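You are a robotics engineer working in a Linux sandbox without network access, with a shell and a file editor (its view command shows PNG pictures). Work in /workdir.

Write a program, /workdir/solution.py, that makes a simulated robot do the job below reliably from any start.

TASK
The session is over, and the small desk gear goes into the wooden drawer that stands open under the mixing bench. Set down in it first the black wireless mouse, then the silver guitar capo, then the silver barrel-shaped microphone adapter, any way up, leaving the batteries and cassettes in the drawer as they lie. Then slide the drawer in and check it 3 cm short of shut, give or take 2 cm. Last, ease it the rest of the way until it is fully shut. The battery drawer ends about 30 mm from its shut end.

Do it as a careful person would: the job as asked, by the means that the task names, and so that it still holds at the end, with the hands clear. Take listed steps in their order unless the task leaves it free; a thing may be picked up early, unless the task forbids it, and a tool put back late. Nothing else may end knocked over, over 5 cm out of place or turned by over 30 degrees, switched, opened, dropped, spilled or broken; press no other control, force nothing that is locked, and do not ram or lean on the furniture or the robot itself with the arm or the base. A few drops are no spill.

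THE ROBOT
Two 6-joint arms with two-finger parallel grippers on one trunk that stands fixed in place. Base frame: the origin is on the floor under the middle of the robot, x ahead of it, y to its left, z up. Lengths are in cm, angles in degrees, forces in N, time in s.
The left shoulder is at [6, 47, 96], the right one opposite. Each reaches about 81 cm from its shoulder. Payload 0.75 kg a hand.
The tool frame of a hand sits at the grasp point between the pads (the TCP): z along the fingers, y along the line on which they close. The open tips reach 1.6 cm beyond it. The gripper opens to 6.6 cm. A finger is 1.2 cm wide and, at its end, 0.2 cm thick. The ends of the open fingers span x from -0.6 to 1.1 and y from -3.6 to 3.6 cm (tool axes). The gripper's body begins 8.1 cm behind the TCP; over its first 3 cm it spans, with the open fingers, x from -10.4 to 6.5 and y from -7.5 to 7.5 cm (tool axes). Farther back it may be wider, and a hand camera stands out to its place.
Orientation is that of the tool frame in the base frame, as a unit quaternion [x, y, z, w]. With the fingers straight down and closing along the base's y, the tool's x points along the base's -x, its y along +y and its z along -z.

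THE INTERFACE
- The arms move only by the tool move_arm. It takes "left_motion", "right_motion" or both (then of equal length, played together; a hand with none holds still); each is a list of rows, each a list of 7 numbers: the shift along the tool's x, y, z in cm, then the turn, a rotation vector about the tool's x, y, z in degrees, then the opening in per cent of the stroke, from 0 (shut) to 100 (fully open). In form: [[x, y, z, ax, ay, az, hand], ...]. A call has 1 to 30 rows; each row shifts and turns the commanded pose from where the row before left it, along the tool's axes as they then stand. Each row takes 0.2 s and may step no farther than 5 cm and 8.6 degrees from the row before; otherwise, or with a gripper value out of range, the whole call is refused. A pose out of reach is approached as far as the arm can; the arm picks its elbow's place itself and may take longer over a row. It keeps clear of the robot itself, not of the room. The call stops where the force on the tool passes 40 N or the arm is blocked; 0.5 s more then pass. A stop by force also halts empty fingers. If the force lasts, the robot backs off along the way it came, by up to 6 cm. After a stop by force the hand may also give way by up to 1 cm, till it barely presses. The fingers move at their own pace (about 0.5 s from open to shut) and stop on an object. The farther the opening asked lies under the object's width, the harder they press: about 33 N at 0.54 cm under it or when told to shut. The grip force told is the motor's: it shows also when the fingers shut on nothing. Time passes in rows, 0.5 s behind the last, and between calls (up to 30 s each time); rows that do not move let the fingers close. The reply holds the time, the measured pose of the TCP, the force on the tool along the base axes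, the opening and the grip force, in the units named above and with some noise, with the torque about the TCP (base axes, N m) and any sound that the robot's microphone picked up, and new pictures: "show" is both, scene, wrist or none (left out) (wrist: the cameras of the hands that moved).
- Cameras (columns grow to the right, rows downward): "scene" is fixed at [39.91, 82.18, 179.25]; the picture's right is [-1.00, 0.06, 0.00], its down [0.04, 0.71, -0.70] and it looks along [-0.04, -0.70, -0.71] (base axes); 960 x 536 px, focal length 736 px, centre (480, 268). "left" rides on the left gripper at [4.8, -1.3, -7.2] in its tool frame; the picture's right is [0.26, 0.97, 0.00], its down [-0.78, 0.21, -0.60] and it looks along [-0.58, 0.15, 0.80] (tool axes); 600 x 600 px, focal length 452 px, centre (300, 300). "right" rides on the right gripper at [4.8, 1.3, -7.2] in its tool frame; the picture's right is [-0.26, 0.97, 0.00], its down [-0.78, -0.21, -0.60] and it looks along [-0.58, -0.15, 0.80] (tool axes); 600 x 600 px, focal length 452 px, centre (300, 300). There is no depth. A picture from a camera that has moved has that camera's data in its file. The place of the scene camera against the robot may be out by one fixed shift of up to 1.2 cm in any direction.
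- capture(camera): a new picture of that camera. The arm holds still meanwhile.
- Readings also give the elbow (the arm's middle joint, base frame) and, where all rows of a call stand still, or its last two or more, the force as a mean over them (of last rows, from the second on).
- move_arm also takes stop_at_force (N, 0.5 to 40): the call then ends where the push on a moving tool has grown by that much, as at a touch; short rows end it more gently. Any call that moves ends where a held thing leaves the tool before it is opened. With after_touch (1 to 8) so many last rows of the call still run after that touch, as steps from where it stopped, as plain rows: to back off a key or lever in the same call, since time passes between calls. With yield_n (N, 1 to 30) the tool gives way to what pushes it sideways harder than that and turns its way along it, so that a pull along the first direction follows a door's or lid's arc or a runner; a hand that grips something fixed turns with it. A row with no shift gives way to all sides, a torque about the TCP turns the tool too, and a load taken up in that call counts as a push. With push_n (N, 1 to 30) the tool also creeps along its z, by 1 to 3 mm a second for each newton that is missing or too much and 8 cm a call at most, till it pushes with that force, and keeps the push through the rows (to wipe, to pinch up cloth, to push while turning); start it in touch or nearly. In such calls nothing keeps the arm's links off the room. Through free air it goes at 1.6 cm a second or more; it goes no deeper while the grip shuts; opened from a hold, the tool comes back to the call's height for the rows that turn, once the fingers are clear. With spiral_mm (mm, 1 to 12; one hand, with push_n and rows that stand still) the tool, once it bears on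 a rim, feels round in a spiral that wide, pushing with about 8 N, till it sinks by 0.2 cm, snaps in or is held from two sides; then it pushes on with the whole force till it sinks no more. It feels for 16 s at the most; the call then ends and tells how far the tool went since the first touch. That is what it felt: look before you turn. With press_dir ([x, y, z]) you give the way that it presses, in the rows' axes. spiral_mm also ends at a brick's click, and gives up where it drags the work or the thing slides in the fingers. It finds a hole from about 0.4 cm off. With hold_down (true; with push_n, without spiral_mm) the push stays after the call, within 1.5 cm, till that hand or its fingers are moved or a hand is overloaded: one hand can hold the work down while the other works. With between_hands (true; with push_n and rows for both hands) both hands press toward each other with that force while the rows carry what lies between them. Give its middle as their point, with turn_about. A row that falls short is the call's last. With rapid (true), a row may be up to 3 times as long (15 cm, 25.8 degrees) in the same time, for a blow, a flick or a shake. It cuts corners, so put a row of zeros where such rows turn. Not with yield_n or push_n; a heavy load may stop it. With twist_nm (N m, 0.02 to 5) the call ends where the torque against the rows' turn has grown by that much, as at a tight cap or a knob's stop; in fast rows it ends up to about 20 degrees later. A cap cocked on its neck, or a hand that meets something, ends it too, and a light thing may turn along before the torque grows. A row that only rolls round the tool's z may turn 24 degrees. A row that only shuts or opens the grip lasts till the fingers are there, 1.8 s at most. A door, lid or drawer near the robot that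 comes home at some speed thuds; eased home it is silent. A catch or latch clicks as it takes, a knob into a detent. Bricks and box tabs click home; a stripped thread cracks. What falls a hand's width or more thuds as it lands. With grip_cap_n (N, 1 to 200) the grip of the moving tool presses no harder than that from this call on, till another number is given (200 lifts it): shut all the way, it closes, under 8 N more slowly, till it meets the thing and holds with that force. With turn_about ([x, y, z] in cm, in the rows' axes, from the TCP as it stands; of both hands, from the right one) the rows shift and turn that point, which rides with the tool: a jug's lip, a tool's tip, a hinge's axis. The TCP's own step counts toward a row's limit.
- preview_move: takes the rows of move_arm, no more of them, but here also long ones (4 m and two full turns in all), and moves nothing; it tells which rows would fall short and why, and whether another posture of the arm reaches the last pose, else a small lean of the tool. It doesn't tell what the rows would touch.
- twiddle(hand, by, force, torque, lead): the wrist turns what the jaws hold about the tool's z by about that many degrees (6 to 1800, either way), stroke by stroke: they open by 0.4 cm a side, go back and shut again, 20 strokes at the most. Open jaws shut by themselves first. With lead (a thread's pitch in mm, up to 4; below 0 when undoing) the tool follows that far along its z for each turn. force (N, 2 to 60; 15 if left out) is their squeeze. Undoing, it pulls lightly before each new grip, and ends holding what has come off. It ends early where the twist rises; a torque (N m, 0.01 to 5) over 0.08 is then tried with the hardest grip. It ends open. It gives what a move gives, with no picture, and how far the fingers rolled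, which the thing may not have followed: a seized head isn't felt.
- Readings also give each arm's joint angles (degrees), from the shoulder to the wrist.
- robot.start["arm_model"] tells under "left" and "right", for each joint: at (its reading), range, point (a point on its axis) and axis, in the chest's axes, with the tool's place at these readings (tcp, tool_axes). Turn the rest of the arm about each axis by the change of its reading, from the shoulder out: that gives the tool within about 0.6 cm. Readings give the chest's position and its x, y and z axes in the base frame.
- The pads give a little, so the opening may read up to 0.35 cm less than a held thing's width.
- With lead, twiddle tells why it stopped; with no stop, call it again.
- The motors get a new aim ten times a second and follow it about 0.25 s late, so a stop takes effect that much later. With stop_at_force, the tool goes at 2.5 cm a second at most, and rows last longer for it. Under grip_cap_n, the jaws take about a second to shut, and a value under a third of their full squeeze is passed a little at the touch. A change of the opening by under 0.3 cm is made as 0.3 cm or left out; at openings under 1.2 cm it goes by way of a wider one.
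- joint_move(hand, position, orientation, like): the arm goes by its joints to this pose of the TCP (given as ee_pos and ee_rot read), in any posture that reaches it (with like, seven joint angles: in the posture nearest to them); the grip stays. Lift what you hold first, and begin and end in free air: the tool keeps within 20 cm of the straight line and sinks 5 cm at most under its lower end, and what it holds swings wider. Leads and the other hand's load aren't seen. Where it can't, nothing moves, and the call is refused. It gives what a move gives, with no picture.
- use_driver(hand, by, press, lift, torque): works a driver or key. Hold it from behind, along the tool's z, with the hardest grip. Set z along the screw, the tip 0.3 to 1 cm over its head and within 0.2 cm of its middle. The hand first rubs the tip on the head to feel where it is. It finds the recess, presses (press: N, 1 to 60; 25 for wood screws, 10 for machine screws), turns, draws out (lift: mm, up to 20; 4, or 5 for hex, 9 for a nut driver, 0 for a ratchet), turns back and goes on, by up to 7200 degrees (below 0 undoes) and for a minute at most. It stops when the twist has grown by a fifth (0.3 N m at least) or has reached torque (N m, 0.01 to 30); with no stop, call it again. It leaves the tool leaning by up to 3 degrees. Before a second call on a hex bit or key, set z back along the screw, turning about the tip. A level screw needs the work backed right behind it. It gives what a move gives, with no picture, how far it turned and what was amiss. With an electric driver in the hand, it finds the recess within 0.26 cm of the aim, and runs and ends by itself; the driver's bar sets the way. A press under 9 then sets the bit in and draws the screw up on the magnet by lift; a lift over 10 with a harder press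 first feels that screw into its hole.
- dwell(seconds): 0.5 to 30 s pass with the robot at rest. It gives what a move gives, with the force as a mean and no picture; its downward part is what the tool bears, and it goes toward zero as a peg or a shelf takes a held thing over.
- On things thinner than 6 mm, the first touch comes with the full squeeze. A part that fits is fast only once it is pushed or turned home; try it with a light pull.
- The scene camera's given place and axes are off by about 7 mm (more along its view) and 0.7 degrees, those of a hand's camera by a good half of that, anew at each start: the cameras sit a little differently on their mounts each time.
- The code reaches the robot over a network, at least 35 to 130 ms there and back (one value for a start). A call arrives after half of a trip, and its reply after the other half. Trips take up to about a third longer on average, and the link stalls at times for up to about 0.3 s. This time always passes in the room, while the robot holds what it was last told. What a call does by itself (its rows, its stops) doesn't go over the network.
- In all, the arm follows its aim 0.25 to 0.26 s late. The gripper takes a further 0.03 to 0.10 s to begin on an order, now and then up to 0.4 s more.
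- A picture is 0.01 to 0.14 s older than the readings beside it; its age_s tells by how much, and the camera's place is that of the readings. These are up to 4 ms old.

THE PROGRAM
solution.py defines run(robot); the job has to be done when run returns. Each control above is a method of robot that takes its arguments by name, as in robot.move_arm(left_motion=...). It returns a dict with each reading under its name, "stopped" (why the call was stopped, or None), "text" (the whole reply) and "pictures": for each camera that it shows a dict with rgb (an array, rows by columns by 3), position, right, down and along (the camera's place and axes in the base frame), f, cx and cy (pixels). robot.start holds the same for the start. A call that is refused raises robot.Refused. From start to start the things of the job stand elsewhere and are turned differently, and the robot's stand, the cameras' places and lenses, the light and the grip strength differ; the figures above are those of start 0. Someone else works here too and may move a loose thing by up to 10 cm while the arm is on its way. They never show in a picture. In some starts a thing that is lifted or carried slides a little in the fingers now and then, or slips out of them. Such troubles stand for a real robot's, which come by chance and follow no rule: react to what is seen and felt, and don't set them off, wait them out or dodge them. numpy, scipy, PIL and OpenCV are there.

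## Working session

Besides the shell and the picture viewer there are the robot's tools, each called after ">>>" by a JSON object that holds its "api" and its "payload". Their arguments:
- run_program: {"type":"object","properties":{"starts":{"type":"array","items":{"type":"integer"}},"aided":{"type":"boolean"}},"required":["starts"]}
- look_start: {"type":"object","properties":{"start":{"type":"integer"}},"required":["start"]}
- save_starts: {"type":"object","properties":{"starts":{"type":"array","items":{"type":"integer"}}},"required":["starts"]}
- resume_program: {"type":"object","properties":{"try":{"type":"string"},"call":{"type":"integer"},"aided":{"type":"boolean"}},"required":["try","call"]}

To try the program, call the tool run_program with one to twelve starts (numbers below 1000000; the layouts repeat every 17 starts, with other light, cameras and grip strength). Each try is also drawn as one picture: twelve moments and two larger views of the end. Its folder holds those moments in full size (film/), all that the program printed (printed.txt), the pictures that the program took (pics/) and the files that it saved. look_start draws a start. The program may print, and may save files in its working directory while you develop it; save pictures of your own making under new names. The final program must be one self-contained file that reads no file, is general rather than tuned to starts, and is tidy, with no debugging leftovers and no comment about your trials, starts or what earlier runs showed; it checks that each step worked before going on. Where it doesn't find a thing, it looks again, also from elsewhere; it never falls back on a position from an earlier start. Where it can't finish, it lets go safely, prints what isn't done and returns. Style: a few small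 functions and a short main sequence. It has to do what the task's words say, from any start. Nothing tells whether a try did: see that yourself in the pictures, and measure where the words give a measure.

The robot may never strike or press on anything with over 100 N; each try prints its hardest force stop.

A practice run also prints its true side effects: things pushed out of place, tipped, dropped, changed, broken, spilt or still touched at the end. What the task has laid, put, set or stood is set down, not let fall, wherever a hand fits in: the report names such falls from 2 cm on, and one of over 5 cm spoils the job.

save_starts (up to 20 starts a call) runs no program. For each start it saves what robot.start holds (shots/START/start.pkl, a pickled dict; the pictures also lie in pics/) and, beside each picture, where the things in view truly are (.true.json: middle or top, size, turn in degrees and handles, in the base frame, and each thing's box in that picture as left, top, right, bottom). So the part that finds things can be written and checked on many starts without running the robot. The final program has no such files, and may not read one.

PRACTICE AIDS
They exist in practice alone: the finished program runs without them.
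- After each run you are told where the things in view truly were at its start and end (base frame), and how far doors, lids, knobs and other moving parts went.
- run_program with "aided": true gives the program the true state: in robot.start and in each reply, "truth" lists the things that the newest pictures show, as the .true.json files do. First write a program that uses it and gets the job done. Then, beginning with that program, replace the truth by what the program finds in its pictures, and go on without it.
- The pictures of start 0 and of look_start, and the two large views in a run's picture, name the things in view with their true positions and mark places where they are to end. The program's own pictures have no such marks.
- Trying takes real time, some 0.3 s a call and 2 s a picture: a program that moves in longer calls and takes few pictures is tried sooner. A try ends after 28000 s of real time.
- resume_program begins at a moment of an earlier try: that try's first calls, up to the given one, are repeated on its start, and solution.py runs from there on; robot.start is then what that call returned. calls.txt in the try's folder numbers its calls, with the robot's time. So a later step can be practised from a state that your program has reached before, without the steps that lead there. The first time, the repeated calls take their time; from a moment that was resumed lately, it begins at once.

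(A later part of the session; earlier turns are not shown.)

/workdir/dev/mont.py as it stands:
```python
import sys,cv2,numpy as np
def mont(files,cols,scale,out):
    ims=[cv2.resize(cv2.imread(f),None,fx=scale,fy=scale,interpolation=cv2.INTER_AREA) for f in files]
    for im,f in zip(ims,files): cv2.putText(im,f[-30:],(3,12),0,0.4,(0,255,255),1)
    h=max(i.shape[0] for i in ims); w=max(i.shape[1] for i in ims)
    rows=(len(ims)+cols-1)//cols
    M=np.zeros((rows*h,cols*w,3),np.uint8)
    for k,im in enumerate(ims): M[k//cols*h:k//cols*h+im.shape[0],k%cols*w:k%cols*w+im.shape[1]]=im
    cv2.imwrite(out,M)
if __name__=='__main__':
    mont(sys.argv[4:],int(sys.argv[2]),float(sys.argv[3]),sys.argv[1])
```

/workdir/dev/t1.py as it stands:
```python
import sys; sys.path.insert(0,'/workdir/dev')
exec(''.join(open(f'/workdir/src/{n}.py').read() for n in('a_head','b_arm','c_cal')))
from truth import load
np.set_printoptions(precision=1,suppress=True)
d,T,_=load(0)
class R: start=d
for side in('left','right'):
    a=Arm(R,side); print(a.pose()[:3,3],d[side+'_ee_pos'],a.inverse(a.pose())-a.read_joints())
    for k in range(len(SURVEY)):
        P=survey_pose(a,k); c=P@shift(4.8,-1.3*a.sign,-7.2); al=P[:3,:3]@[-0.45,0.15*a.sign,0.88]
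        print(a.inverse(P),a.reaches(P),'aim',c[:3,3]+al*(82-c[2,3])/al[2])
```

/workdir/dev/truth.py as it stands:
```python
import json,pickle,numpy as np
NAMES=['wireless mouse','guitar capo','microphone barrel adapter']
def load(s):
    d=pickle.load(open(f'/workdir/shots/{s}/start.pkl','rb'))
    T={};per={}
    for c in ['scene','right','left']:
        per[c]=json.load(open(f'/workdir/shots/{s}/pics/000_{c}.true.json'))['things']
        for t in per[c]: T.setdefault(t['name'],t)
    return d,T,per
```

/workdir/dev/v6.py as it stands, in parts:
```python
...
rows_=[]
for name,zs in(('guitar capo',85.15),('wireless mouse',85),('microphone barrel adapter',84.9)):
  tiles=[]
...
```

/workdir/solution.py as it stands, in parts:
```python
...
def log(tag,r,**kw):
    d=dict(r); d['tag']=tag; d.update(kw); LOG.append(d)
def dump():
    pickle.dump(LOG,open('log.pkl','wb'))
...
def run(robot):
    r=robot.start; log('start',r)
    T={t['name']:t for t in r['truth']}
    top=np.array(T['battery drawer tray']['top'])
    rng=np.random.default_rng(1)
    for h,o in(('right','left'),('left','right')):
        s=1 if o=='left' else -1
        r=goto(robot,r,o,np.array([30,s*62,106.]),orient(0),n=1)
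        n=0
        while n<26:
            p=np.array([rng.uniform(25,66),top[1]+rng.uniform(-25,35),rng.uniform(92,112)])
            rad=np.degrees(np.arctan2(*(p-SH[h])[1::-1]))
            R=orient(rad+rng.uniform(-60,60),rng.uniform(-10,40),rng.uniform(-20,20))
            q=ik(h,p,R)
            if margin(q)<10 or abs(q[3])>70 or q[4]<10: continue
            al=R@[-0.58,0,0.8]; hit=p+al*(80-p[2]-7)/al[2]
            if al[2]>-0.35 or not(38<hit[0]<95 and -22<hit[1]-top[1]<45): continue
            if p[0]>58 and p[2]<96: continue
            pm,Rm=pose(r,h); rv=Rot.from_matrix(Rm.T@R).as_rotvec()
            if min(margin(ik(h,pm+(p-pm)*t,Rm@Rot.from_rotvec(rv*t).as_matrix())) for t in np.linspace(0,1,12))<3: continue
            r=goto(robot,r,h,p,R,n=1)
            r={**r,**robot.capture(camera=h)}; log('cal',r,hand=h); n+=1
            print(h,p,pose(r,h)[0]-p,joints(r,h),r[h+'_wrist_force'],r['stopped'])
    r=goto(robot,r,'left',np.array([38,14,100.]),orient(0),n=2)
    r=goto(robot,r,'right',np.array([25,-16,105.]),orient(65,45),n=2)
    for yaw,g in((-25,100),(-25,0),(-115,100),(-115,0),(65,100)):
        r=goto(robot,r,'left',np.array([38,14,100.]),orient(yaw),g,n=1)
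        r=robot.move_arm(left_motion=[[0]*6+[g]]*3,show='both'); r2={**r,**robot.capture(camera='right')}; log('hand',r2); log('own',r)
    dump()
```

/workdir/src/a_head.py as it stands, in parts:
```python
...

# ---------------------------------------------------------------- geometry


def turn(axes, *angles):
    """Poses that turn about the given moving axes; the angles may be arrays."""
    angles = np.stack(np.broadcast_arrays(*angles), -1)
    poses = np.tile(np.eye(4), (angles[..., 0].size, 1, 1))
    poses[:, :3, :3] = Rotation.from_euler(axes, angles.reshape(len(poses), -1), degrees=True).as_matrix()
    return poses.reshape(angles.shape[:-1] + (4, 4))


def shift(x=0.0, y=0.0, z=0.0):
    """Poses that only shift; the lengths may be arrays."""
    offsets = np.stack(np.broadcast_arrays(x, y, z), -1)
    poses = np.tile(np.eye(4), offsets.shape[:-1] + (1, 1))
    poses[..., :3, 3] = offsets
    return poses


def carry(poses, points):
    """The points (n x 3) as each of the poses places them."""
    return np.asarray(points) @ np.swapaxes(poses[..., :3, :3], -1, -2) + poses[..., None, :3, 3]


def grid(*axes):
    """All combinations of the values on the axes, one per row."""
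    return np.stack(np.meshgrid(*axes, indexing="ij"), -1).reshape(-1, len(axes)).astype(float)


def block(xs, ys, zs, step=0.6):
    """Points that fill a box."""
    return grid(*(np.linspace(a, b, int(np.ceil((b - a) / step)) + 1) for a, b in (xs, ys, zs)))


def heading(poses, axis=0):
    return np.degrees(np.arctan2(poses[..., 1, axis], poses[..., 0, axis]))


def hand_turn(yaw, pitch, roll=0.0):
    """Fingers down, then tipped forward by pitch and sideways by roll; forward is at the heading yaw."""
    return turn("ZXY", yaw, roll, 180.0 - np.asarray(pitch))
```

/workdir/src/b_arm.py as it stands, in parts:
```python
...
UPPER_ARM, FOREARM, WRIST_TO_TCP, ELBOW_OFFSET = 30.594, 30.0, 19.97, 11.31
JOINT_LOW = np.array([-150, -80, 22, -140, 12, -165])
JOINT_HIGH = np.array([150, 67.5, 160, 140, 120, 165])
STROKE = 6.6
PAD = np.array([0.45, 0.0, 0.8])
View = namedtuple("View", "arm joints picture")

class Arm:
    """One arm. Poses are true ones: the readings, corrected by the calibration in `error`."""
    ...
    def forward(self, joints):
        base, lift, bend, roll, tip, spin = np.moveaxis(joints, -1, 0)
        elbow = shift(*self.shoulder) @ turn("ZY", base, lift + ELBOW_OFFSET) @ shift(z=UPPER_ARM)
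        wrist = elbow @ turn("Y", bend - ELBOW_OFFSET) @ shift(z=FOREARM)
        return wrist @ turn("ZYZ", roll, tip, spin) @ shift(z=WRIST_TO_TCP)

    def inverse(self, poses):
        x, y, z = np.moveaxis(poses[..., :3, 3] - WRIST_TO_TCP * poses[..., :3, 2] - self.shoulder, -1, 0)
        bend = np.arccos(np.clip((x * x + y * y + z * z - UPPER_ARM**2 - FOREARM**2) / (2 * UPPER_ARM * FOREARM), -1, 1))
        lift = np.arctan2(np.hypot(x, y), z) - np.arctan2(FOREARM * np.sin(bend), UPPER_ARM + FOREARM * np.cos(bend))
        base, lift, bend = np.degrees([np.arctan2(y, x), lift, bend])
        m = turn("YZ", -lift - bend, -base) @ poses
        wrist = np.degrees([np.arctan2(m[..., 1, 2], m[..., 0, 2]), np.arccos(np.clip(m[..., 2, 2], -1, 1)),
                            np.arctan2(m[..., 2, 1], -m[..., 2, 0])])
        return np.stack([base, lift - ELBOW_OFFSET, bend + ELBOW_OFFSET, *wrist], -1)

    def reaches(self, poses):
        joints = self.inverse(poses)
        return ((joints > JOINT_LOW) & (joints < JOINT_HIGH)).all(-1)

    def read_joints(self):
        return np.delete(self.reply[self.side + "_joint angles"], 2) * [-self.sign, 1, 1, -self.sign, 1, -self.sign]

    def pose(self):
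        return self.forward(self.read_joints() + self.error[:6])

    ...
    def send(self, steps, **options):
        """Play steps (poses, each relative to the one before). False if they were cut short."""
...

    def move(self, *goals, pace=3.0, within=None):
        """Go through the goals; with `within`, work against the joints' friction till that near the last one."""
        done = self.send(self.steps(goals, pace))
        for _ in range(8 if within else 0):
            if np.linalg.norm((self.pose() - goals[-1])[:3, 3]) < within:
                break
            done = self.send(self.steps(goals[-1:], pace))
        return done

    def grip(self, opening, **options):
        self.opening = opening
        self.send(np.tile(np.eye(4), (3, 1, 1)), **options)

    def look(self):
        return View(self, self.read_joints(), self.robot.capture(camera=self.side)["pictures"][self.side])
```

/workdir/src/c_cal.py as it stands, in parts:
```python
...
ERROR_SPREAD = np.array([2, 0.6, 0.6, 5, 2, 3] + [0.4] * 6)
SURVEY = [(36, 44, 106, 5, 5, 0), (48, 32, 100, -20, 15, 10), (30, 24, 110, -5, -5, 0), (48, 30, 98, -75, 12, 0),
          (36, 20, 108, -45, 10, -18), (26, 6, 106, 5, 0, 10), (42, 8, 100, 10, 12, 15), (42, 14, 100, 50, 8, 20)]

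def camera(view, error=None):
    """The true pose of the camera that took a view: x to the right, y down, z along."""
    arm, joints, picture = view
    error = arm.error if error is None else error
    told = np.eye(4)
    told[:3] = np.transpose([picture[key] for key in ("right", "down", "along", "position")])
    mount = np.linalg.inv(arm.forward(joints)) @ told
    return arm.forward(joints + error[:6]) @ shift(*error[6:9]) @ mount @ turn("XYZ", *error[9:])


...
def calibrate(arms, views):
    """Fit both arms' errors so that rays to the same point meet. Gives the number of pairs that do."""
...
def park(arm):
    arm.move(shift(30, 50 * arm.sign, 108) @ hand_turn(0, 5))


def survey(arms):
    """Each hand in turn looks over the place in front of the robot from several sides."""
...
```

View /workdir/start0/pics/000_scene.png

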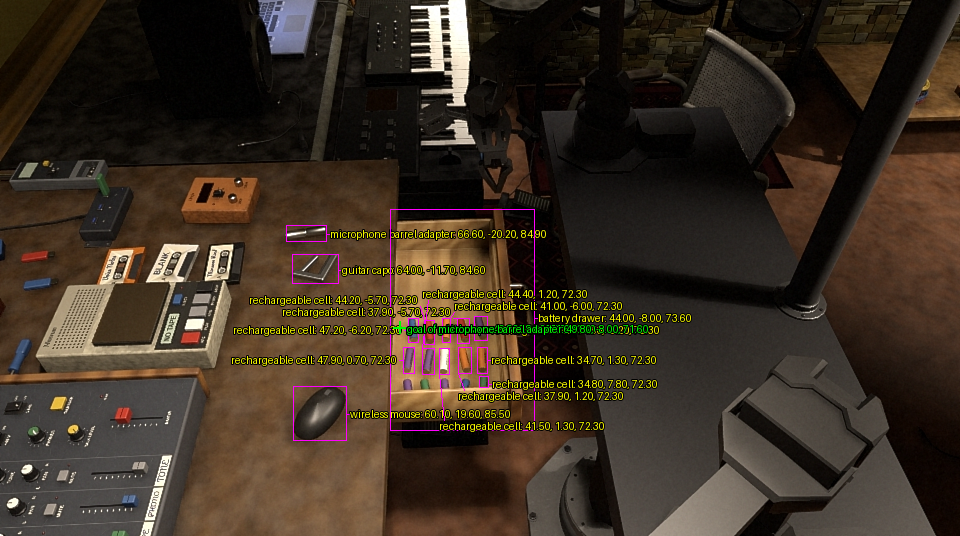

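```bash
cd /workdir && cat > dev/lay.py <<'E'
import sys; sys.path.insert(0,'/workdir/dev')
from truth import *
for s in range(17):
    d,T,_=load(s)
    tr=T['battery drawer tray']
    f=lambda n:'(%.0f,%.0f,%.0f°)'%(*T[n]['centre'][:2],T[n]['yaw']) if n in T else '-'
    print(s,'edge',tr['top'][:2],tr['yaw'],*[f(n) for n in NAMES],'L',np.round(d['left_ee_pos']),'R',np.round(d['right_ee_pos']),'cam',np.round(d['pictures']['scene']['position']))
E
python dev/lay.py; python dev/t1.py; python dev/mont.py dev/m1.png 3 0.62 shots/{1,4,7,9,12,15}/pics/000_scene.png
```

```text
0 edge [49.8, -8.0] -90.0 (60,20,148°) (64,-12,72°) (67,-20,-169°) L [ 35.  68. 101.] R [ 32. -15. 102.] cam [ 40.  82. 179.]
1 edge [54.8, 7.0] -90.0 (75,29,114°) (60,8,177°) (61,-15,52°) L [ 29.  75. 103.] R [ 35.  -7. 102.] cam [ 56. 100. 161.]
2 edge [49.8, 12.0] -90.0 (59,17,-87°) (68,17,-97°) (60,-8,156°) L [ 35.  24. 105.] R [ 28.  -6. 105.] cam [ 44. -48. 157.]
3 edge [49.8, 2.0] -90.0 (60,27,100°) (66,-8,-168°) (53,-0,-159°) L [ 31.  17. 111.] R [ 26. -12. 107.] cam [ 37.  82. 141.]
4 edge [49.8, -18.0] -90.0 (62,8,76°) (64,-18,125°) (59,-36,-52°) L [ 39.  62. 101.] R [ 32. -27. 109.] cam [ 35.  96. 160.]
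5 edge [49.8, 2.0] -90.0 (64,27,81°) (60,-5,-137°) (68,-15,-112°) L [ 32.  73. 101.] R [ 34. -11. 105.] cam [ 39. 102. 164.]
6 edge [54.8, 2.0] -90.0 (69,18,-108°) (65,-10,-145°) (61,-20,13°) L [ 33.  71. 101.] R [ 31. -17. 106.] cam [ 40.  83. 177.]
7 edge [59.8, -8.0] -90.0 (65,13,-124°) (67,-10,71°) (65,-20,169°) L [ 35.  68. 101.] R [ 29. -20. 113.] cam [ 47. -55. 169.]
8 edge [49.8, 2.0] -90.0 (56,30,-108°) (64,-10,83°) (57,-18,80°) L [ 31.  17. 111.] R [ 32. -14. 102.] cam [ 30. -73. 137.]
9 edge [55.0, 29.6] -45.0 (43,49,-160°) (69,44,65°) (71,28,145°) L [ 26.  41. 107.] R [ 40. -47. 104.] cam [115. -34. 154.]
10 edge [49.8, -3.0] -90.0 (62,24,-150°) (66,-14,-17°) (57,-18,-122°) L [ 34.  70. 101.] R [ 37. -19. 102.] cam [ 42. -93. 170.]
11 edge [49.8, 2.0] -90.0 (56,28,167°) (56,11,10°) (65,-12,141°) L [ 37.  19. 102.] R [ 34.  -9. 102.] cam [ 38.  81. 196.]
12 edge [54.8, -13.0] -90.0 (62,9,157°) (68,-17,99°) (70,-27,133°) L [ 37.  65. 101.] R [ 30. -19. 108.] cam [  13. -129.  200.]
13 edge [54.8, -3.0] -90.0 (62,4,-161°) (59,-7,-6°) (62,-24,58°) L [ 35.  69. 101.] R [ 30. -19. 109.] cam [ 39. -90. 176.]
14 edge [49.8, 2.0] -90.0 (71,22,107°) (66,-7,-129°) (56,-6,-1°) L [ 31.  73. 101.] R [ 28.  -8. 106.] cam [ 47. 102. 163.]
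15 edge [54.8, -13.0] -90.0 (61,12,-139°) (61,-13,102°) (74,-18,125°) L [ 37.  67. 106.] R [ 36. -22. 105.] cam [ 15.  81. 174.]
16 edge [49.8, -18.0] -90.0 (59,2,-93°) (57,-30,-65°) (66,-18,39°) L [ 39.  62. 101.] R [ 40. -37. 106.] cam [-42. -40. 146.]
[ 35.4  68.4 101.5] [35.37, 68.33, 101.49] [ 0. -0.  0. -0.  0.  0.]
[ -6.4 -14.2 105.5   1.   83.8 -11.4] True aim [49.5 49.4 82. ]
[-24.5   8.   93.3  12.   64.8  -6.9] True aim [65.2 33.2 82. ]
[-42.   -2.2  85.1  -3.1 101.  -37.5] True aim [40.6 27.6 82. ]
[-17.6  14.9  86.4 -10.6  72.4  60. ] True aim [53.9 19.5 82. ]
[-32.5   3.4  84.5 -19.6  86.1  11.3] True aim [46.5  4.7 82. ]
[-65.5  28.3  50.    3.6 111.1 -69.4] True aim [36.9 15.5 82. ]
[-53.7  48.1  27.8  18.7 111.2 -56.4] True aim [54.9 19.1 82. ]
[-45.1  49.9  24.9   7.7 125.5 -90.3] False aim [42.4 30.8 82. ]
[ 32.3 -14.6 102.1] [32.27, -14.6, 102.13] [ 0.  0. -0. -0.  0.  0.]
[  6.4 -14.2 105.5  -1.   83.8  11.4] True aim [ 49.5 -49.4  82. ]
[ 24.5   8.   93.3 -12.   64.8   6.9] True aim [ 65.2 -33.2  82. ]
[ 42.   -2.2  85.1   3.1 101.   37.5] True aim [ 40.6 -27.6  82. ]
[ 17.6  14.9  86.4  10.6  72.4 -60. ] True aim [ 53.9 -19.5  82. ]
[ 32.5   3.4  84.5  19.6  86.1 -11.3] True aim [46.5 -4.7 82. ]
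[ 65.5  28.3  50.   -3.6 111.1  69.4] True aim [ 36.9 -15.5  82. ]
[ 53.7  48.1  27.8 -18.7 111.2  56.4] True aim [ 54.9 -19.1  82. ]
[ 45.1  49.9  24.9  -7.7 125.5  90.3] False aim [ 42.4 -30.8  82. ]
```

View /workdir/dev/m1.png

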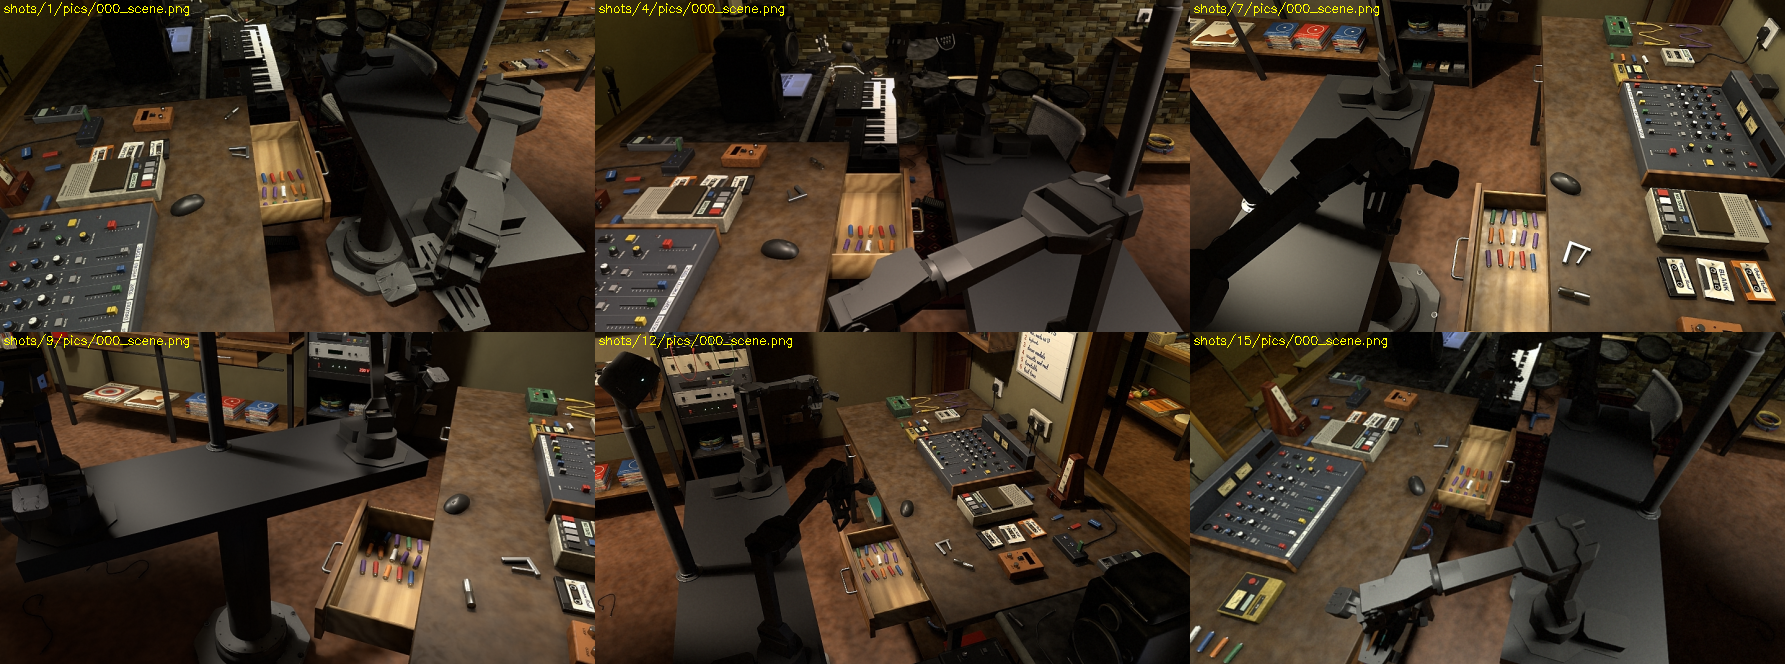

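```bash
cd /workdir && python - <<'E'
import re
p='src/a_head.py'; s=open(p).read()
s=s.replace('''def hand_turn(''','''def search(cost, bounds, tries=3000, rounds=25):
    """The cheapest values between the bounds and their cost, by random tries that gather round the best."""
    low, high = np.transpose(bounds).astype(float)
    values = RANDOM.uniform(low, high, (tries, len(low)))
    costs = cost(values)
    for spread in np.geomspace(0.25, 0.01, rounds):
        best = np.argsort(costs)[:int(200 * spread) + 3]
        steps = RANDOM.normal(0, spread, (250, len(low))) * (RANDOM.random((250, len(low))) < 0.4)
        new = np.clip(values[RANDOM.choice(best, 250)] + steps * (high - low), low, high)
        values, costs = np.r_[values[best], new], np.r_[costs[best], cost(new)]
    return values[costs.argmin()], costs.min()


def excess(values, limit=0.0):
    return np.maximum(values - limit, 0.0)


def hand_turn(''')
s=s.replace('''# ---------------------------------------------------------------- geometry
''','''# ---------------------------------------------------------------- geometry

RANDOM = np.random.default_rng(0)
''')
open(p,'w').write(s)
p='src/b_arm.py'; s=open(p).read()
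old=s[s.index('    def inverse'):s.index('    def read_joints')]
new='''    def inverse(self, poses):
        """The joint angles for poses. Out of reach, the elbow comes out bent the wrong way."""
        x, y, z = np.moveaxis(poses[..., :3, 3] - WRIST_TO_TCP * poses[..., :3, 2] - self.shoulder, -1, 0)
        bend = np.arccos((x * x + y * y + z * z - UPPER_ARM**2 - FOREARM**2) / (2 * UPPER_ARM * FOREARM) + 0j)
        bend, overreach = bend.real, np.abs(bend.imag)
        lift = np.arctan2(np.hypot(x, y), z) - np.arctan2(FOREARM * np.sin(bend), UPPER_ARM + FOREARM * np.cos(bend))
        base, lift, bend = np.degrees([np.arctan2(y, x), lift, bend - overreach])
        m = turn("YZ", -lift - bend, -base) @ poses
        wrist = np.degrees([np.arctan2(m[..., 1, 2], m[..., 0, 2]), np.arccos(np.clip(m[..., 2, 2], -1, 1)),
                            np.arctan2(m[..., 2, 1], -m[..., 2, 0])])
        return np.stack([base, lift - ELBOW_OFFSET, bend + ELBOW_OFFSET, *wrist], -1)

    def strain(self, *poses):
        """A cost: about 1 where one of the poses has a joint at the end of its range, and steeply more beyond."""
        joints = self.inverse(np.array(np.broadcast_arrays(*poses))) - self.error[:6]
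        beyond = np.maximum(JOINT_LOW - joints, joints - JOINT_HIGH).max(0)
        return (excess(1 + beyond / JOINT_EASE) ** 2 + 2 * excess(beyond)).sum(-1)

'''
s=s.replace(old,new).replace("STROKE = 6.6\n","JOINT_EASE = np.array([20, 20, 25, 60, 20, 30])\nSTROKE = 6.6\n").replace("PAD = np.array([0.45, 0.0, 0.8])\n","")
open(p,'w').write(s)
E
cat > src/d_world.py <<'E'
# ---------------------------------------------------------------- shapes

Solid = namedtuple("Solid", "pose box")  # a box is its spans along x, y and z
Grip = namedtuple("Grip", "x y z heading width play")  # its middle, closing line, width and leeway along the thing
Thing = namedtuple("Thing", "name solids grips")  # in its own frame, which lies on what it rests on

MOUSE = Thing("mouse",
              [Solid(np.eye(4), [(-x, x), (-y, y), (0, z)]) for x, y, z in [(2.6, 1.5, 2.3), (2.2, 2.9, 2.6), (1.4, 4.3, 3.0)]],
              [Grip(0, 0, 1.4, 0, 5.2, 0.0)])
CAPO = Thing("capo",
             [Solid(np.eye(4), [(-3.35, 3.35), (1.55, 3.0), (0, 1.2)]), Solid(np.eye(4), [(2.3, 3.35), (-3, 3), (0, 1.2)]),
              Solid(shift(0.05, -1.3) @ turn("Z", -13.7), [(-2.35, 2.35), (-0.45, 0.45), (0, 1.2)])],
             [Grip(0.3, 0.6, 0.6, 90, 4.8, 1.2), Grip(-0.5, 2.27, 0.6, 90, 1.45, 1.2), Grip(2.82, 0.2, 0.6, 0, 1.05, 0.3)])
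ADAPTER = Thing("adapter", [Solid(np.eye(4), [(-3.5, 3.5), (-0.9, 0.9), (0, 1.8)])], [Grip(0, 0, 0.9, 90, 1.8, 1.0)])

BENCH_TOP, DRAWER_FLOOR, DRAWER_TOP, DRAWER_HALF, FRONT_THICKNESS, FRONT_SET_BACK = 84.0, 71.6, 80.3, 20.0, 2.8, 0.6
DECK = Solid(np.eye(4), [(-60, 18.5), (-63, 63), (0, 83.5)])

TIP = np.array([0.5, 0.0, 1.6])
FINGER = np.array([(x, y, 1.6 - back) for back in (0, 0.7, 1.4, 2.2, 3, 4, 5.2, 6.6, 9)
                   for x in np.linspace(max(-0.37 * back, -2.7), min(1 + 0.35 * back, 2.8), 2 + (back > 1))
                   for y in (0, min(0.25 + 0.36 * back, 2.6))])
HAND_BODY = np.vstack([grid((-2.5, 2), np.linspace(-7.5, 7.5, 7), (-10.3, -8.1)), grid((4, 6.5), (-2.6, 2.6), (-9.6, -7.2)),
                       grid((-11, -7), (-2.4, 2.4), (-14, -10.5)), grid((-4, 3), (-3, 3), (-20, -14))])


def fingers(poses, opening):
    """Points on the fingers of hands at these poses and openings."""
    return np.concatenate([carry(poses @ shift(y=side * opening / 2), FINGER * (1, side, 1)) for side in (1, -1)], -2)


def outline(thing, step=1.5):
    return np.vstack([carry(pose, block(*box, step)) for pose, box in thing.solids])


def placed(thing, pose):
    return [Solid(pose @ part, box) for part, box in thing.solids]


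def gap(points, solids):
    """How far each set of points keeps from the solids; below 0 it cuts into one."""
    least = np.full(points.shape[:-2], 9.0)
    for pose, box in solids:
        middle, half = np.mean(box, 1), np.ptp(box, axis=1) / 2
        outside = np.abs(carry(np.linalg.inv(pose @ shift(*middle)), points)) - half
        least = np.minimum(least, np.maximum(np.maximum(outside[..., 0], outside[..., 1]), outside[..., 2]).min(-1))
    return least


def crowding(gaps, wanted):
    """A cost: 0 at the wanted gap, 4 at a touch, and steeply more beyond."""
    return 4 * excess(1 - gaps / wanted) ** 2 + 20 * excess(-gaps)


class Desk:
    """What is known of the bench, the drawer and the things."""

    def __init__(self, frame, opening):
        self.frame, self.opening = frame, opening
        self.contents = []  # solids: what lay in the drawer before
        self.poses = {}  # of the things that lie somewhere, by name

    def front(self):
        return FRONT_SET_BACK - self.opening

    def bench(self):
        return Solid(self.frame, [(0, 99), (-99, 199), (0, BENCH_TOP)])

    def walls(self):
        front, half = self.front(), DRAWER_HALF
        return [Solid(self.frame, [xs, ys, (0, DRAWER_TOP)]) for xs, ys in
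                [((front - 4, front + FRONT_THICKNESS), (-half - 4, half + 4)),
                 ((front, 9), (half, half + 4)), ((front, 9), (-half - 4, -half))]]

    def floor(self):
        return Solid(self.frame, [(self.front(), 9), (-DRAWER_HALF, DRAWER_HALF), (0, DRAWER_FLOOR)])

    def loose(self, but=None):
        """Everything that could be pushed, but for one thing."""
        things = [solid for thing in THINGS if thing is not but and thing.name in self.poses
                  for solid in placed(thing, self.poses[thing.name])]
        return things + self.contents + [Solid(self.frame, [(27, 99), (-99, 199), (0, BENCH_TOP + 9)])]


THINGS = [MOUSE, CAPO, ADAPTER]


E
cat > src/e_plan.py <<'E'
# ---------------------------------------------------------------- planning

Plan = namedtuple("Plan", "cost arm grasp opening width release")
GRASP_BOUNDS = [(0, 0.999), (-1, 1), (-180, 180), (-25, 65), (-25, 25), (1.2, 4.8)]
APPROACH, CARRY_HEIGHT = 5.0, 4.0


def hand_cost(desk, thing, hands, opening, level):
    """For the hand's nearness to all but the thing; its fingers may touch what the thing rests on."""
    points, body = fingers(hands, opening), carry(hands, HAND_BODY)
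    rest, others = (desk.bench(), [DECK]) if level > DRAWER_TOP else (desk.floor(), [DECK, desk.bench(), *desk.walls()])
    others += desk.loose(but=thing)
    return crowding(gap(points, others), 1.5) + crowding(gap(body, others + [rest]), 2.0)


def grasps(desk, arm, thing, poses, level, values):
    """Hand poses that take the thing where it lies, with their openings, the widths they will hold, and their costs."""
    choice, along, yaw, pitch, roll, room = values.T
    grip = Grip(*np.array(thing.grips)[(choice * len(thing.grips)).astype(int)].T)
    middles = poses @ shift(grip.x, grip.y, grip.z) @ turn("Z", grip.heading) @ shift(y=along * grip.play)
    skew = (yaw - heading(middles)) % 180 - 90
    opening = np.minimum(grip.width + room, STROKE)
    hands = shift(*middles[:, :3, 3].T) @ hand_turn(yaw, pitch, roll) @ shift(*-TIP)
    lowest = fingers(hands, opening)[..., 2].min(-1)
    bite = np.minimum((lowest - level - 0.1) / np.maximum(-hands[:, 2, 2], 0.1), 1.6)
    hands = hands @ shift(z=bite)
    cost = (skew / 20) ** 2 + (roll / 10) ** 2 + (pitch / 45) ** 2 + 0.3 * along**2 + crowding(bite, 0.6)
    cost += arm.strain(hands, shift(z=CARRY_HEIGHT) @ hands, hands @ shift(z=-APPROACH))
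    cost += hand_cost(desk, thing, hands, opening, level)
    cost += hand_cost(desk, thing, hands @ shift(z=-APPROACH / 2), opening, level) / 2
    cost += crowding(gap(fingers(hands, opening), placed(thing, poses)), 1.2)
    return hands, opening, grip.width, cost


def releases(desk, arm, thing, held, width, level, values):
    """Hand poses that set down the thing, held so in the tool frame; its poses once it lies; and their costs."""
    x, y, yaw, tip, roll = values.T
    lying = desk.frame @ shift(x, y, level) @ turn("Z", yaw)
    tilted = lying @ turn("XY", tip, roll)
    hands, points = tilted @ np.linalg.inv(held), carry(tilted, outline(thing))
    opening = np.minimum(width + 1.2, STROKE)
    lowest = points[..., 2].min(-1)
    touch = np.minimum(lowest, fingers(hands, opening)[..., 2].min(-1))
    hands = shift(z=level - touch) @ hands
    above = shift(z=BENCH_TOP + CARRY_HEIGHT - level) @ hands
    cost = (tip**2 + roll**2) / 20**2 + (level - touch) ** 2 + arm.strain(hands, above)
    cost += hand_cost(desk, thing, hands, opening, level)
    others = desk.loose(but=thing) + ([desk.bench(), *desk.walls()] if level < DRAWER_TOP else [])
    return hands, lying, cost + crowding(gap(carry(lying, outline(thing)), others), 2.0)


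def plan_move(desk, thing, arm, helper=None):
    """The arm's best way to bring the thing into the drawer, or to a place on the bench where the helper can take it."""
    pose = desk.poses[thing.name]
    level = BENCH_TOP if helper else DRAWER_FLOOR
    area = [(3.5, 20), (-22, 30)] if helper else [(desk.front(), 0), (-DRAWER_HALF, DRAWER_HALF)]
    bounds = GRASP_BOUNDS + area + [(-180, 180), (-40, 40), (-40, 40)] + GRASP_BOUNDS * bool(helper)

    def plans(values):
        grasp, opening, width, cost = grasps(desk, arm, thing, pose, pose[2, 3], values[:, :6])
        release, lying, more = releases(desk, arm, thing, np.linalg.inv(grasp) @ pose, width, level, values[:, 6:11])
        cost += more + ((arm.inverse(release) - arm.inverse(grasp))[:, 3:] ** 2).sum(1) / 120**2
        if helper:
            cost += 3 + grasps(desk, helper, thing, lying, level, values[:, 11:])[-1]
        return cost, grasp, opening, width, release

    values, cost = search(lambda values: plans(values)[0], bounds)
    return Plan(cost, arm, *(part[0] for part in plans(values[None])[1:]))


E
cat > dev/env.py <<'E'
import sys,glob,time; sys.path.insert(0,'/workdir/dev')
import os
for _f in sorted(glob.glob('/workdir/src/[a-y]_*.py')): exec(compile(open(_f).read(),_f,'exec'))
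from truth import load,NAMES
np.set_printoptions(precision=1,suppress=True,linewidth=170)
def true_desk(T):
    tr=T['battery drawer tray']
    desk=Desk(shift(*tr['top'][:2])@turn('Z',tr['yaw']+90),22.0)
    desk.contents=[Solid(desk.frame,[(-16.5,0),(-0.9,19),(0,DRAWER_FLOOR+1.4)])]
    for th,n in zip(THINGS,NAMES):
        if n in T: desk.poses[th.name]=shift(*T[n]['centre'][:2],84.0)@turn('Z',T[n]['yaw'])
    return desk
def ypr(P):
    a=Rotation.from_matrix(P[:3,:3]@np.diag([-1,1,-1])).as_euler('ZXY',degrees=True); return np.array([a[0],-a[2],a[1]])
E
cat > dev/t2.py <<'E'
exec(open('/workdir/dev/env.py').read())
for s in map(int,sys.argv[1:]):
    d,T,_=load(s)
    class R: start=d
    arms=[Arm(R,x) for x in('left','right')]
    desk=true_desk(T); t0=time.time()
    for th in THINGS:
      for hop in range(2):
        pose=desk.poses[th.name]
        ps=[plan_move(desk,th,a) for a in arms]
        if min(p.cost for p in ps)>6 and hop==0: ps+=[plan_move(desk,th,a,b) for a,b in(arms,arms[::-1])]
        p=min(ps,key=lambda p:p.cost)
        land=p.release@np.linalg.inv(p.grasp)@pose
        relay=land[2,3]>80
        L=np.linalg.inv(desk.frame)@land
        print(s,th.name,np.array([q.cost for q in ps]),p.arm.side,'ypr',ypr(p.grasp),'skew %.0f'%((ypr(p.grasp)[0]-heading(pose)+(90 if th is MOUSE else 0)+90)%180-90-0),'w %.1f %.1f'%(p.width,p.opening),'->',L[:3,3],ypr(p.release),'tilt %.0f'%np.degrees(np.arccos(min(1,land[2,2]))),p.arm.inverse(p.release)[1:3])
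        desk.poses[th.name]=shift(*land[:2,3],84 if relay else DRAWER_FLOOR)@turn('Z',heading(land))
        if not relay: break
    print('   t',round(time.time()-t0,1))
E
OMP_NUM_THREADS=1 python dev/t2.py 0 7 12 15
```

```text
0 mouse [  7.2 180.6   7.7 184.2] left ypr [-115.7   33.2    9.1] skew 6 w 5.2 6.6 -> [-7.2 -6.6 72.6] [-83.8  45.8  11.2] tilt 13 [67.5 48.8]
0 capo [142.3   5.6] right ypr [62.8 28.2 -0.9] skew -9 w 1.4 3.3 -> [-14.2  -5.2  72. ] [170.9  23.6   0.3] tilt 5 [46.3 85.7]
0 adapter [234.8   2.9] right ypr [15.1 25.7  1.6] skew 4 w 1.8 6.0 -> [-13.2 -14.2  72.1] [175.7  19.8   9.6] tilt 10 [43.6 90.6]
   t 8.5
7 mouse [ 33.  195.6  15.9 199. ] left ypr [-28.1  40.2   6.2] skew 6 w 5.2 6.6 -> [ 3.5  9.3 84.8] [-81.9  46.7  21. ] tilt 16 [62.2 37.2]
7 mouse [50.9 11.1] right ypr [67.6 52.  -9.7] skew -24 w 5.2 6.6 -> [ -6.4 -14.7  72.2] [-35.1  44.8 -12.6] tilt 8 [56.8 72.4]
7 capo [158.2   5.7] right ypr [60.3 39.2  0. ] skew -11 w 4.8 6.6 -> [-9.9 -6.7 72.2] [96.7 29.5 -0.7] tilt 10 [48.8 81.5]
7 adapter [209.8   2.7] right ypr [-7.1 29.6  1.2] skew 4 w 1.8 4.6 -> [-4.1 -5.4 71.8] [ 3.9 26.8  3. ] tilt 3 [53.1 72.7]
   t 10.5
12 mouse [51.4 37.9 12.  43.8] left ypr [-89.3  43.6   9.1] skew 24 w 5.2 6.6 -> [ 3.5 11.4 84.3] [-83.7  47.5  14.4] tilt 6 [58.1 45.3]
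12 mouse [51.7  2.6] right ypr [72.  43.6 -0.1] skew 0 w 5.2 6.6 -> [-9.5 -7.2 71.8] [90.  41.2  1.3] tilt 3 [ 43.7 101.9]
12 capo [243.8  11.5 213.9  16. ] right ypr [65.7 31.6 -0. ] skew -33 w 1.4 6.2 -> [ -4.6 -15.7  72.5] [-32.9  20.1   0.3] tilt 11 [38.9 97.7]
12 adapter [303.3   8.3 265.8   7.6] right ypr [-28.2  48.3   1.1] skew 19 w 1.8 6.4 -> [ 3.5 19.5 84.3] [23.3 54.3  6.1] tilt 8 [61.4 42.8]
12 adapter [45.2  8.8] right ypr [26.5 54.9  0.9] skew 22 w 1.8 6.6 -> [-4.  -5.4 72.5] [-27.3  38.6 -12. ] tilt 21 [55.3 73. ]
   t 17.5
15 mouse [ 34.1 134.    9.7 161.6] left ypr [-49.8  30.6  -1.7] skew -1 w 5.2 6.6 -> [ 3.5 17.1 84.6] [ 16.7  33.8 -13.5] tilt 12 [57.7 40.2]
15 mouse [48.1  4. ] right ypr [20.8 50.3  4. ] skew 3 w 5.2 6.6 -> [ -5.5 -13.7  71.9] [-54.   47.5   0.7] tilt 4 [51.8 86.4]
15 capo [69.   5.1] right ypr [-162.9  -21.7    0. ] skew -85 w 1.1 4.2 -> [-11.5  -7.   72.1] [176.1 -10.8  -2. ] tilt 11 [39.4 97.2]
15 adapter [278.7  14.5 239.9  16.3] right ypr [-3.6 49.5  3.3] skew 51 w 1.8 6.6 -> [-13.1 -16.9  72.2] [-123.8   33.9   -1.2] tilt 16 [50.9 78.8]
   t 13.1
```

```bash
cd /workdir && python - <<'E'
p='src/b_arm.py'; s=open(p).read()
old=s[s.index('    def move('):s.index('    def grip(')]
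new='''    def move(self, *goals, pace=3.0, within=None, tries=8, **options):
        """Go through the goals; with `within`, work against the joints' friction till that near the last one."""
        done = self.send(self.steps(goals, pace), **options)
        for _ in range(tries if within else 0):
            if not done or np.linalg.norm((self.pose() - goals[-1])[:3, 3]) < within:
                break
            done = self.send(self.steps(goals[-1:], pace), **options)
        return done

    def travel(self, goal, above, load=(), **options):
        """Go to the goal with the arm raised at the shoulder so far that the hand and its load pass above a height."""
        path = np.linspace(self.inverse(self.pose()), self.inverse(goal), 9)
        points = np.vstack([HAND_BODY, fingers(np.eye(4), self.opening), *load])
        for _ in range(4):
            path[:, 1] -= excess(above - carry(self.forward(path), points)[..., 2].min(1))
        return self.move(*self.forward(path), goal, **options)

'''
s=s.replace(old,new); open(p,'w').write(s)
p='src/c_cal.py'; s=open(p).read()
old=s[s.index('SURVEY = '):s.index('def camera(')]
new='''SURVEY = [(38, 46, 106, 5, 12, 0), (48, 34, 102, -10, 22, 10), (28, 26, 110, -10, -5, 0), (48, 32, 102, -80, 15, 0),
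          (36, 20, 112, -45, 15, -15), (26, 10, 108, -15, 8, 12), (44, 14, 104, -25, 28, 10), (40, 24, 102, 40, 10, 10)]


'''
s=s.replace(old,new).replace("arm.move(shift(30, 50 * arm.sign, 108) @ hand_turn(0, 5))","arm.travel(shift(30, 50 * arm.sign, 108) @ hand_turn(0, 5), 96)")
open(p,'w').write(s)
E
sed -i 's/a.reaches(P)/a.strain(P)/' dev/t1.py; sed -i '2s/.*/exec(open("\/workdir\/dev\/env.py").read())/' dev/t1.py; python dev/t1.py | head -9
cat > dev/aided.py <<'E'
import pickle, time
np.set_printoptions(precision=2, suppress=True, linewidth=170)
NAMES = {'mouse': 'wireless mouse', 'capo': 'guitar capo', 'adapter': 'microphone barrel adapter'}
LOG = []
OUT = open('out.txt', 'w')
def say(*a):
    print(*a, file=OUT, flush=True); LOG.append(('say', ' '.join(map(str, a)), None))
class Rec:
    def __init__(self, robot):
        self.r, self.start, self.Refused, self.truth = robot, robot.start, robot.Refused, {}
        LOG.append(('start', {}, dict(robot.start))); self.note(robot.start)
    def note(self, reply):
        t = reply.get('truth') or []
        for x in (t['things'] if isinstance(t, dict) else t): self.truth[x['name']] = x
    def __getattr__(self, name):
        def call(**kw):
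            reply = getattr(self.r, name)(**kw)
            LOG.append((name, kw, dict(reply)))
            if name == 'capture': self.note(reply)
            if reply.get('stopped'): say('   STOP', reply['stopped'])
            return reply
        return call

def vantage(arm, target, yaw):
    sight = shift(6.5, -2 * arm.sign, -11.5)
    def cost(v):
        return arm.strain(shift(*target) @ hand_turn(*v.T) @ sight) + ((v[:, 1] + 10) / 30) ** 2 + (((v[:, 0] - yaw + 180) % 360 - 180) / 30) ** 2 + (v[:, 2] / 20) ** 2
    v, c = search(cost, [(-180, 180), (-20, 40), (-25, 25)], 500, 8)
    return c, arm, shift(*target) @ hand_turn(*v) @ sight

def bearing(arm, target):
    return np.degrees(np.arctan2(*(target - arm.shoulder)[1::-1]))

def look_at(arm, target, offs, tag):
    for off in offs:
        arm.opening = STROKE
        arm.travel(vantage(arm, target, bearing(arm, target) + off)[2], 91)
        say('look', tag); arm.look()

def true_pose(robot, thing):
    t = robot.truth[NAMES[thing.name]]
    return shift(*t['centre'][:2], BENCH_TOP if t['centre'][2] > 82 else DRAWER_FLOOR) @ turn('Z', t['yaw'])

def err(arm, goal):
    return (arm.pose() - goal)[:3, 3], np.array(arm.reply[arm.side + '_wrist_force'])

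def ypr(P):
    a = Rotation.from_matrix(P[:3, :3] @ np.diag([-1, 1, -1])).as_euler('ZXY', degrees=True); return np.array([a[0], -a[2], a[1]]).round()

def stow(robot, arms, desk, thing):
    for attempt in range(4):
        pose = desk.poses[thing.name]
        plans = [plan_move(desk, thing, a) for a in arms]
        if min(p.cost for p in plans) > 9 and attempt == 0:
            plans += [plan_move(desk, thing, a, b) for a, b in (arms, arms[::-1])]
        plan = min(plans, key=lambda p: p.cost); arm = plan.arm
        say(thing.name, 'costs', np.array([p.cost for p in plans]), arm.side, 'ypr', ypr(plan.grasp), 'thing yaw', heading(pose).round(), 'w', plan.width, plan.opening.round(1), 'release', ypr(plan.release))
        park(arms[1 - arms.index(arm)])
        look_at(arm, pose[:3, 3], (-30, 30), thing.name)
        if np.abs(true_pose(robot, thing) - pose).max() > 0.15:
            say('moved', true_pose(robot, thing)[:3, 3], pose[:3, 3]); desk.poses[thing.name] = true_pose(robot, thing); continue
        arm.opening = plan.opening
        hover = plan.grasp @ shift(z=-APPROACH)
        arm.travel(hover, 90, within=0.25); say(' hover', *err(arm, hover))
        say('look hover', thing.name); arm.look()
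        if np.abs(true_pose(robot, thing) - pose).max() > 0.15:
            say('moved at hover', true_pose(robot, thing)[:3, 3], pose[:3, 3]); desk.poses[thing.name] = true_pose(robot, thing); continue
        arm.move(plan.grasp @ shift(z=-2.5), pace=1, within=0.2); say(' near', *err(arm, plan.grasp @ shift(z=-2.5)))
        arm.move(plan.grasp, pace=0.6, within=0.2, tries=2); say(' down', *err(arm, plan.grasp))
        say('look down', thing.name); arm.look()
        arm.grip(0); say(' width', arm.width(), arm.reply[arm.side + '_grip_force'], *err(arm, plan.grasp))
        held = np.linalg.inv(plan.grasp) @ pose
        ok = arm.move(shift(z=BENCH_TOP + CARRY_HEIGHT - pose[2, 3]) @ plan.grasp, pace=1)
        say('look lifted', thing.name); arm.look()
        t = robot.truth[NAMES[thing.name]]
        say(' lifted', arm.width(), 'in hand', carry(np.linalg.inv(arm.pose()), [t['centre']])[0], 'planned', carry(held, [[0, 0, t['size'][2] / 2]])[0], t['yaw'], t['tilt'])
        land = plan.release @ held; level = BENCH_TOP if land[2, 3] > 80 else DRAWER_FLOOR
        above = shift(z=BENCH_TOP + CARRY_HEIGHT - level) @ plan.release
        if ok and arm.width() > 0.5:
            ok = arm.travel(above, 87.5, load=[carry(held, outline(thing))], pace=2, within=0.4); say(' above', *err(arm, above), arm.width())
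        if ok and arm.width() > 0.5:
            ok = arm.move(shift(z=2) @ plan.release, pace=1.5, within=0.3); say(' low', *err(arm, shift(z=2) @ plan.release), arm.width())
            say('look low', thing.name); arm.look(); t = robot.truth[NAMES[thing.name]]
            say(' in hand', carry(np.linalg.inv(arm.pose()), [t['centre']])[0], t['yaw'], t['tilt'])
            for dz in (1.2, 0.8, 0.4, 0, -0.4, -0.8):
                if ok:
                    now = arm.pose(); ok = arm.send((np.linalg.inv(now) @ shift(z=-0.8 if dz > 1 else -0.4) @ now @ np.array([np.eye(4)])))
                    say('  dz', dz, *err(arm, plan.release))
            arm.grip(min(arm.width() + 1.2, STROKE))
            arm.move(above, pace=1.5)
        else:
            arm.grip(STROKE)
        look_at(arm, land[:3, 3] + (0, 0, 0 if level > 80 else 10), (0,), 'after ' + thing.name)
        say('scene'); robot.capture(camera='scene')
        desk.poses[thing.name] = true_pose(robot, thing); t = robot.truth[NAMES[thing.name]]
        say(' lies', t['centre'], t['yaw'], t['tilt'], 'planned', land[:3, 3], heading(land).round())
        if desk.poses[thing.name][2, 3] < 80: return

def push_poses(desk, values, openings):
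    v, z, yaw0, pitch0, yaw1, pitch1 = values.T
    share = np.clip(np.array(openings)[:, None] / desk.opening, 0, 1)
    return desk.frame @ shift(FRONT_SET_BACK - np.array(openings)[:, None], v, z) @ hand_turn(yaw1 + share * (yaw0 - yaw1), pitch1 + share * (pitch0 - pitch1)) @ shift(*-TIP)

def plan_push(desk, arm):
    openings = np.linspace(desk.opening + 2.5, -0.5, 5)
    def cost(values):
        hands = push_poses(desk, values, openings)
        c = arm.strain(*hands, shift(z=12) @ hands[0]) + (values[:, 0] / 15) ** 2 + ((values[:, 1] - 76) / 2) ** 2 + (values[:, 2] / 60) ** 2 + (values[:, 4] / 40) ** 2 + ((values[:, 3] - 45) / 40) ** 2 + ((values[:, 5] - 55) / 20) ** 2
        for h, o in zip(hands, openings):
            f, b = fingers(h, 0.0), carry(h, HAND_BODY); face = FRONT_SET_BACK - min(o, desk.opening)
            solids = [DECK, Solid(desk.frame, [(0, 99), (-99, 199), (81, BENCH_TOP)]), Solid(desk.frame, [(face - 4, face), (-7, 7), (70, 76)])]
            c += crowding(gap(np.concatenate([f, b], 1), solids), 2.0) + crowding(gap(b, [Solid(desk.frame, [(face, 9), (-24, 24), (0, DRAWER_TOP)])]), 2.0)
        return c
    v, c = search(cost, [(-18, 18), (73, 78), (-60, 60), (5, 70), (-60, 60), (20, 70)], 1000, 15)
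    return c, arm, v

def close(robot, arms, desk):
    c, arm, v = min((plan_push(desk, a) for a in arms), key=lambda p: p[0])
    say('push', c, arm.side, v)
    for a in arms: park(a)
    at = lambda *o: push_poses(desk, v[None], o)[:, 0]
    tip = lambda: FRONT_SET_BACK - carry(np.linalg.inv(desk.frame) @ arm.pose(), [TIP])[0, 0]
    def state(tag):
        say(tag, 'tip', tip().round(2), *err(arm, at(tip())[0]))
    def peek(tag):
        say('look', tag); arm.look(); say('scene'); robot.capture(camera='scene'); say(' now', robot.truth['battery drawer']['now'])
    arm.opening = 0
    first = at(desk.opening + 2.5)[0]
    arm.travel(shift(z=12) @ first, 90); arm.move(first, pace=1.5, within=0.3); state('ready')
    arm.move(*at(*np.arange(desk.opening + 2, 5.9, -0.5))); state('at 6'); peek('6')
    for k in range(4):
        arm.move(*at(*np.linspace(tip(), 3, 8)[1:])); state('to 3')
        if tip() < 3.3: break
    arm.move(*at(4, 5, 6)); arm.opening = STROKE; arm.move(shift(z=4) @ at(7)[0]); peek('3')
    look_at(arm, carry(desk.frame, [[-4, 0, 80]])[0], (0,), 'front3')
    arm.opening = 0
    arm.travel(shift(z=10) @ at(7)[0], 88); arm.move(at(6)[0], pace=1.5, within=0.3)
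    arm.move(*at(*np.arange(5.5, 0.9, -0.25))); state('to 1')
    for k in range(7):
        now = arm.pose(); d = desk.frame[:3, 0] * 0.2
        ok = arm.send(np.array([np.linalg.inv(now) @ shift(*d) @ now] * 2)); state('more')
        if not ok: break
    arm.move(*at(2, 4, 6)); arm.opening = STROKE; arm.move(shift(z=4) @ at(7)[0]); peek('0')
    look_at(arm, carry(desk.frame, [[-2, 0, 80]])[0], (0,), 'front0')
    park(arm)

def run(robot):
    robot = Rec(robot)
    try:
        arms = [Arm(robot, s) for s in ('left', 'right')]
        views = survey(arms)
        say('pairs', calibrate(arms, views), arms[0].error, arms[1].error)
        say('scene'); robot.capture(camera='scene')
        tr = robot.truth['battery drawer tray']
        desk = Desk(shift(*tr['top'][:2]) @ turn('Z', tr['yaw'] + 90), 22.0)
        desk.contents = [Solid(desk.frame, [(-16.5, 0), (-0.9, 19), (0, DRAWER_FLOOR + 1.4)])]
        for th in THINGS: desk.poses[th.name] = true_pose(robot, th)
        for th in THINGS: stow(robot, arms, desk, th)
        close(robot, arms, desk)
    finally:
        pickle.dump(LOG, open('log.pkl', 'wb'))
E
cat src/[a-e]_*.py dev/aided.py > solution.py; python -c "import solution"; python - <<'E'
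import pickle
L=pickle.load(open('/workdir/runs/004_start3/log.pkl','rb'))
print(type(L[3]['truth']), str(L[3]['truth'])[:300])
E
```

```text
[ 35.4  68.4 101.5] [35.37, 68.33, 101.49] [ 0. -0.  0. -0.  0.  0.]
[ -2.8 -15.2 107.1   1.7  76.2  -8. ] 0.0 aim [55.7 52.1 82. ]
[-23.6   3.2  97.1  16.2  61.  -17.2] 0.0 aim [72.  38.2 82. ]
[-41.9  -7.4  91.   -2.7 100.7 -32.3] 0.0011713086291107837 aim [38.9 28.7 82. ]
[-13.6  12.6  82.5 -14.   79.1  68.4] 0.0 aim [54.8 16.2 82. ]
[-33.6   0.4  80.6 -17.3  86.8   8.6] 0.0 aim [52.5  0.8 82. ]
[-68.   15.2  67.1  13.9 102.  -49.8] 0.01026878243638674 aim [46.3 15.6 82. ]
[-48.4  13.1  81.7  21.4  63.8 -26.8] 0.0 aim [77.   9.6 82. ]
[-39.7  15.2  78.6  11.7  94.1 -78.8] 0.0 aim [46.4 39.1 82. ]
<class 'list'> [{'name': 'wireless mouse', 'centre': [60.1, 26.8, 85.5], 'size': [5.2, 8.0, 3.0], 'yaw': 100.0, 'tilt': 0, 'foot_top_z': [84.0, 87.0]}, {'name': 'battery drawer tray', 'top': [49.8, 2.0, 71.6], 'size': [40.0, 36.0], 'yaw': -90.0}, {'name': 'guitar capo', 'centre': [66.3, -7.6, 84.6], 'size': [6.7, 
```

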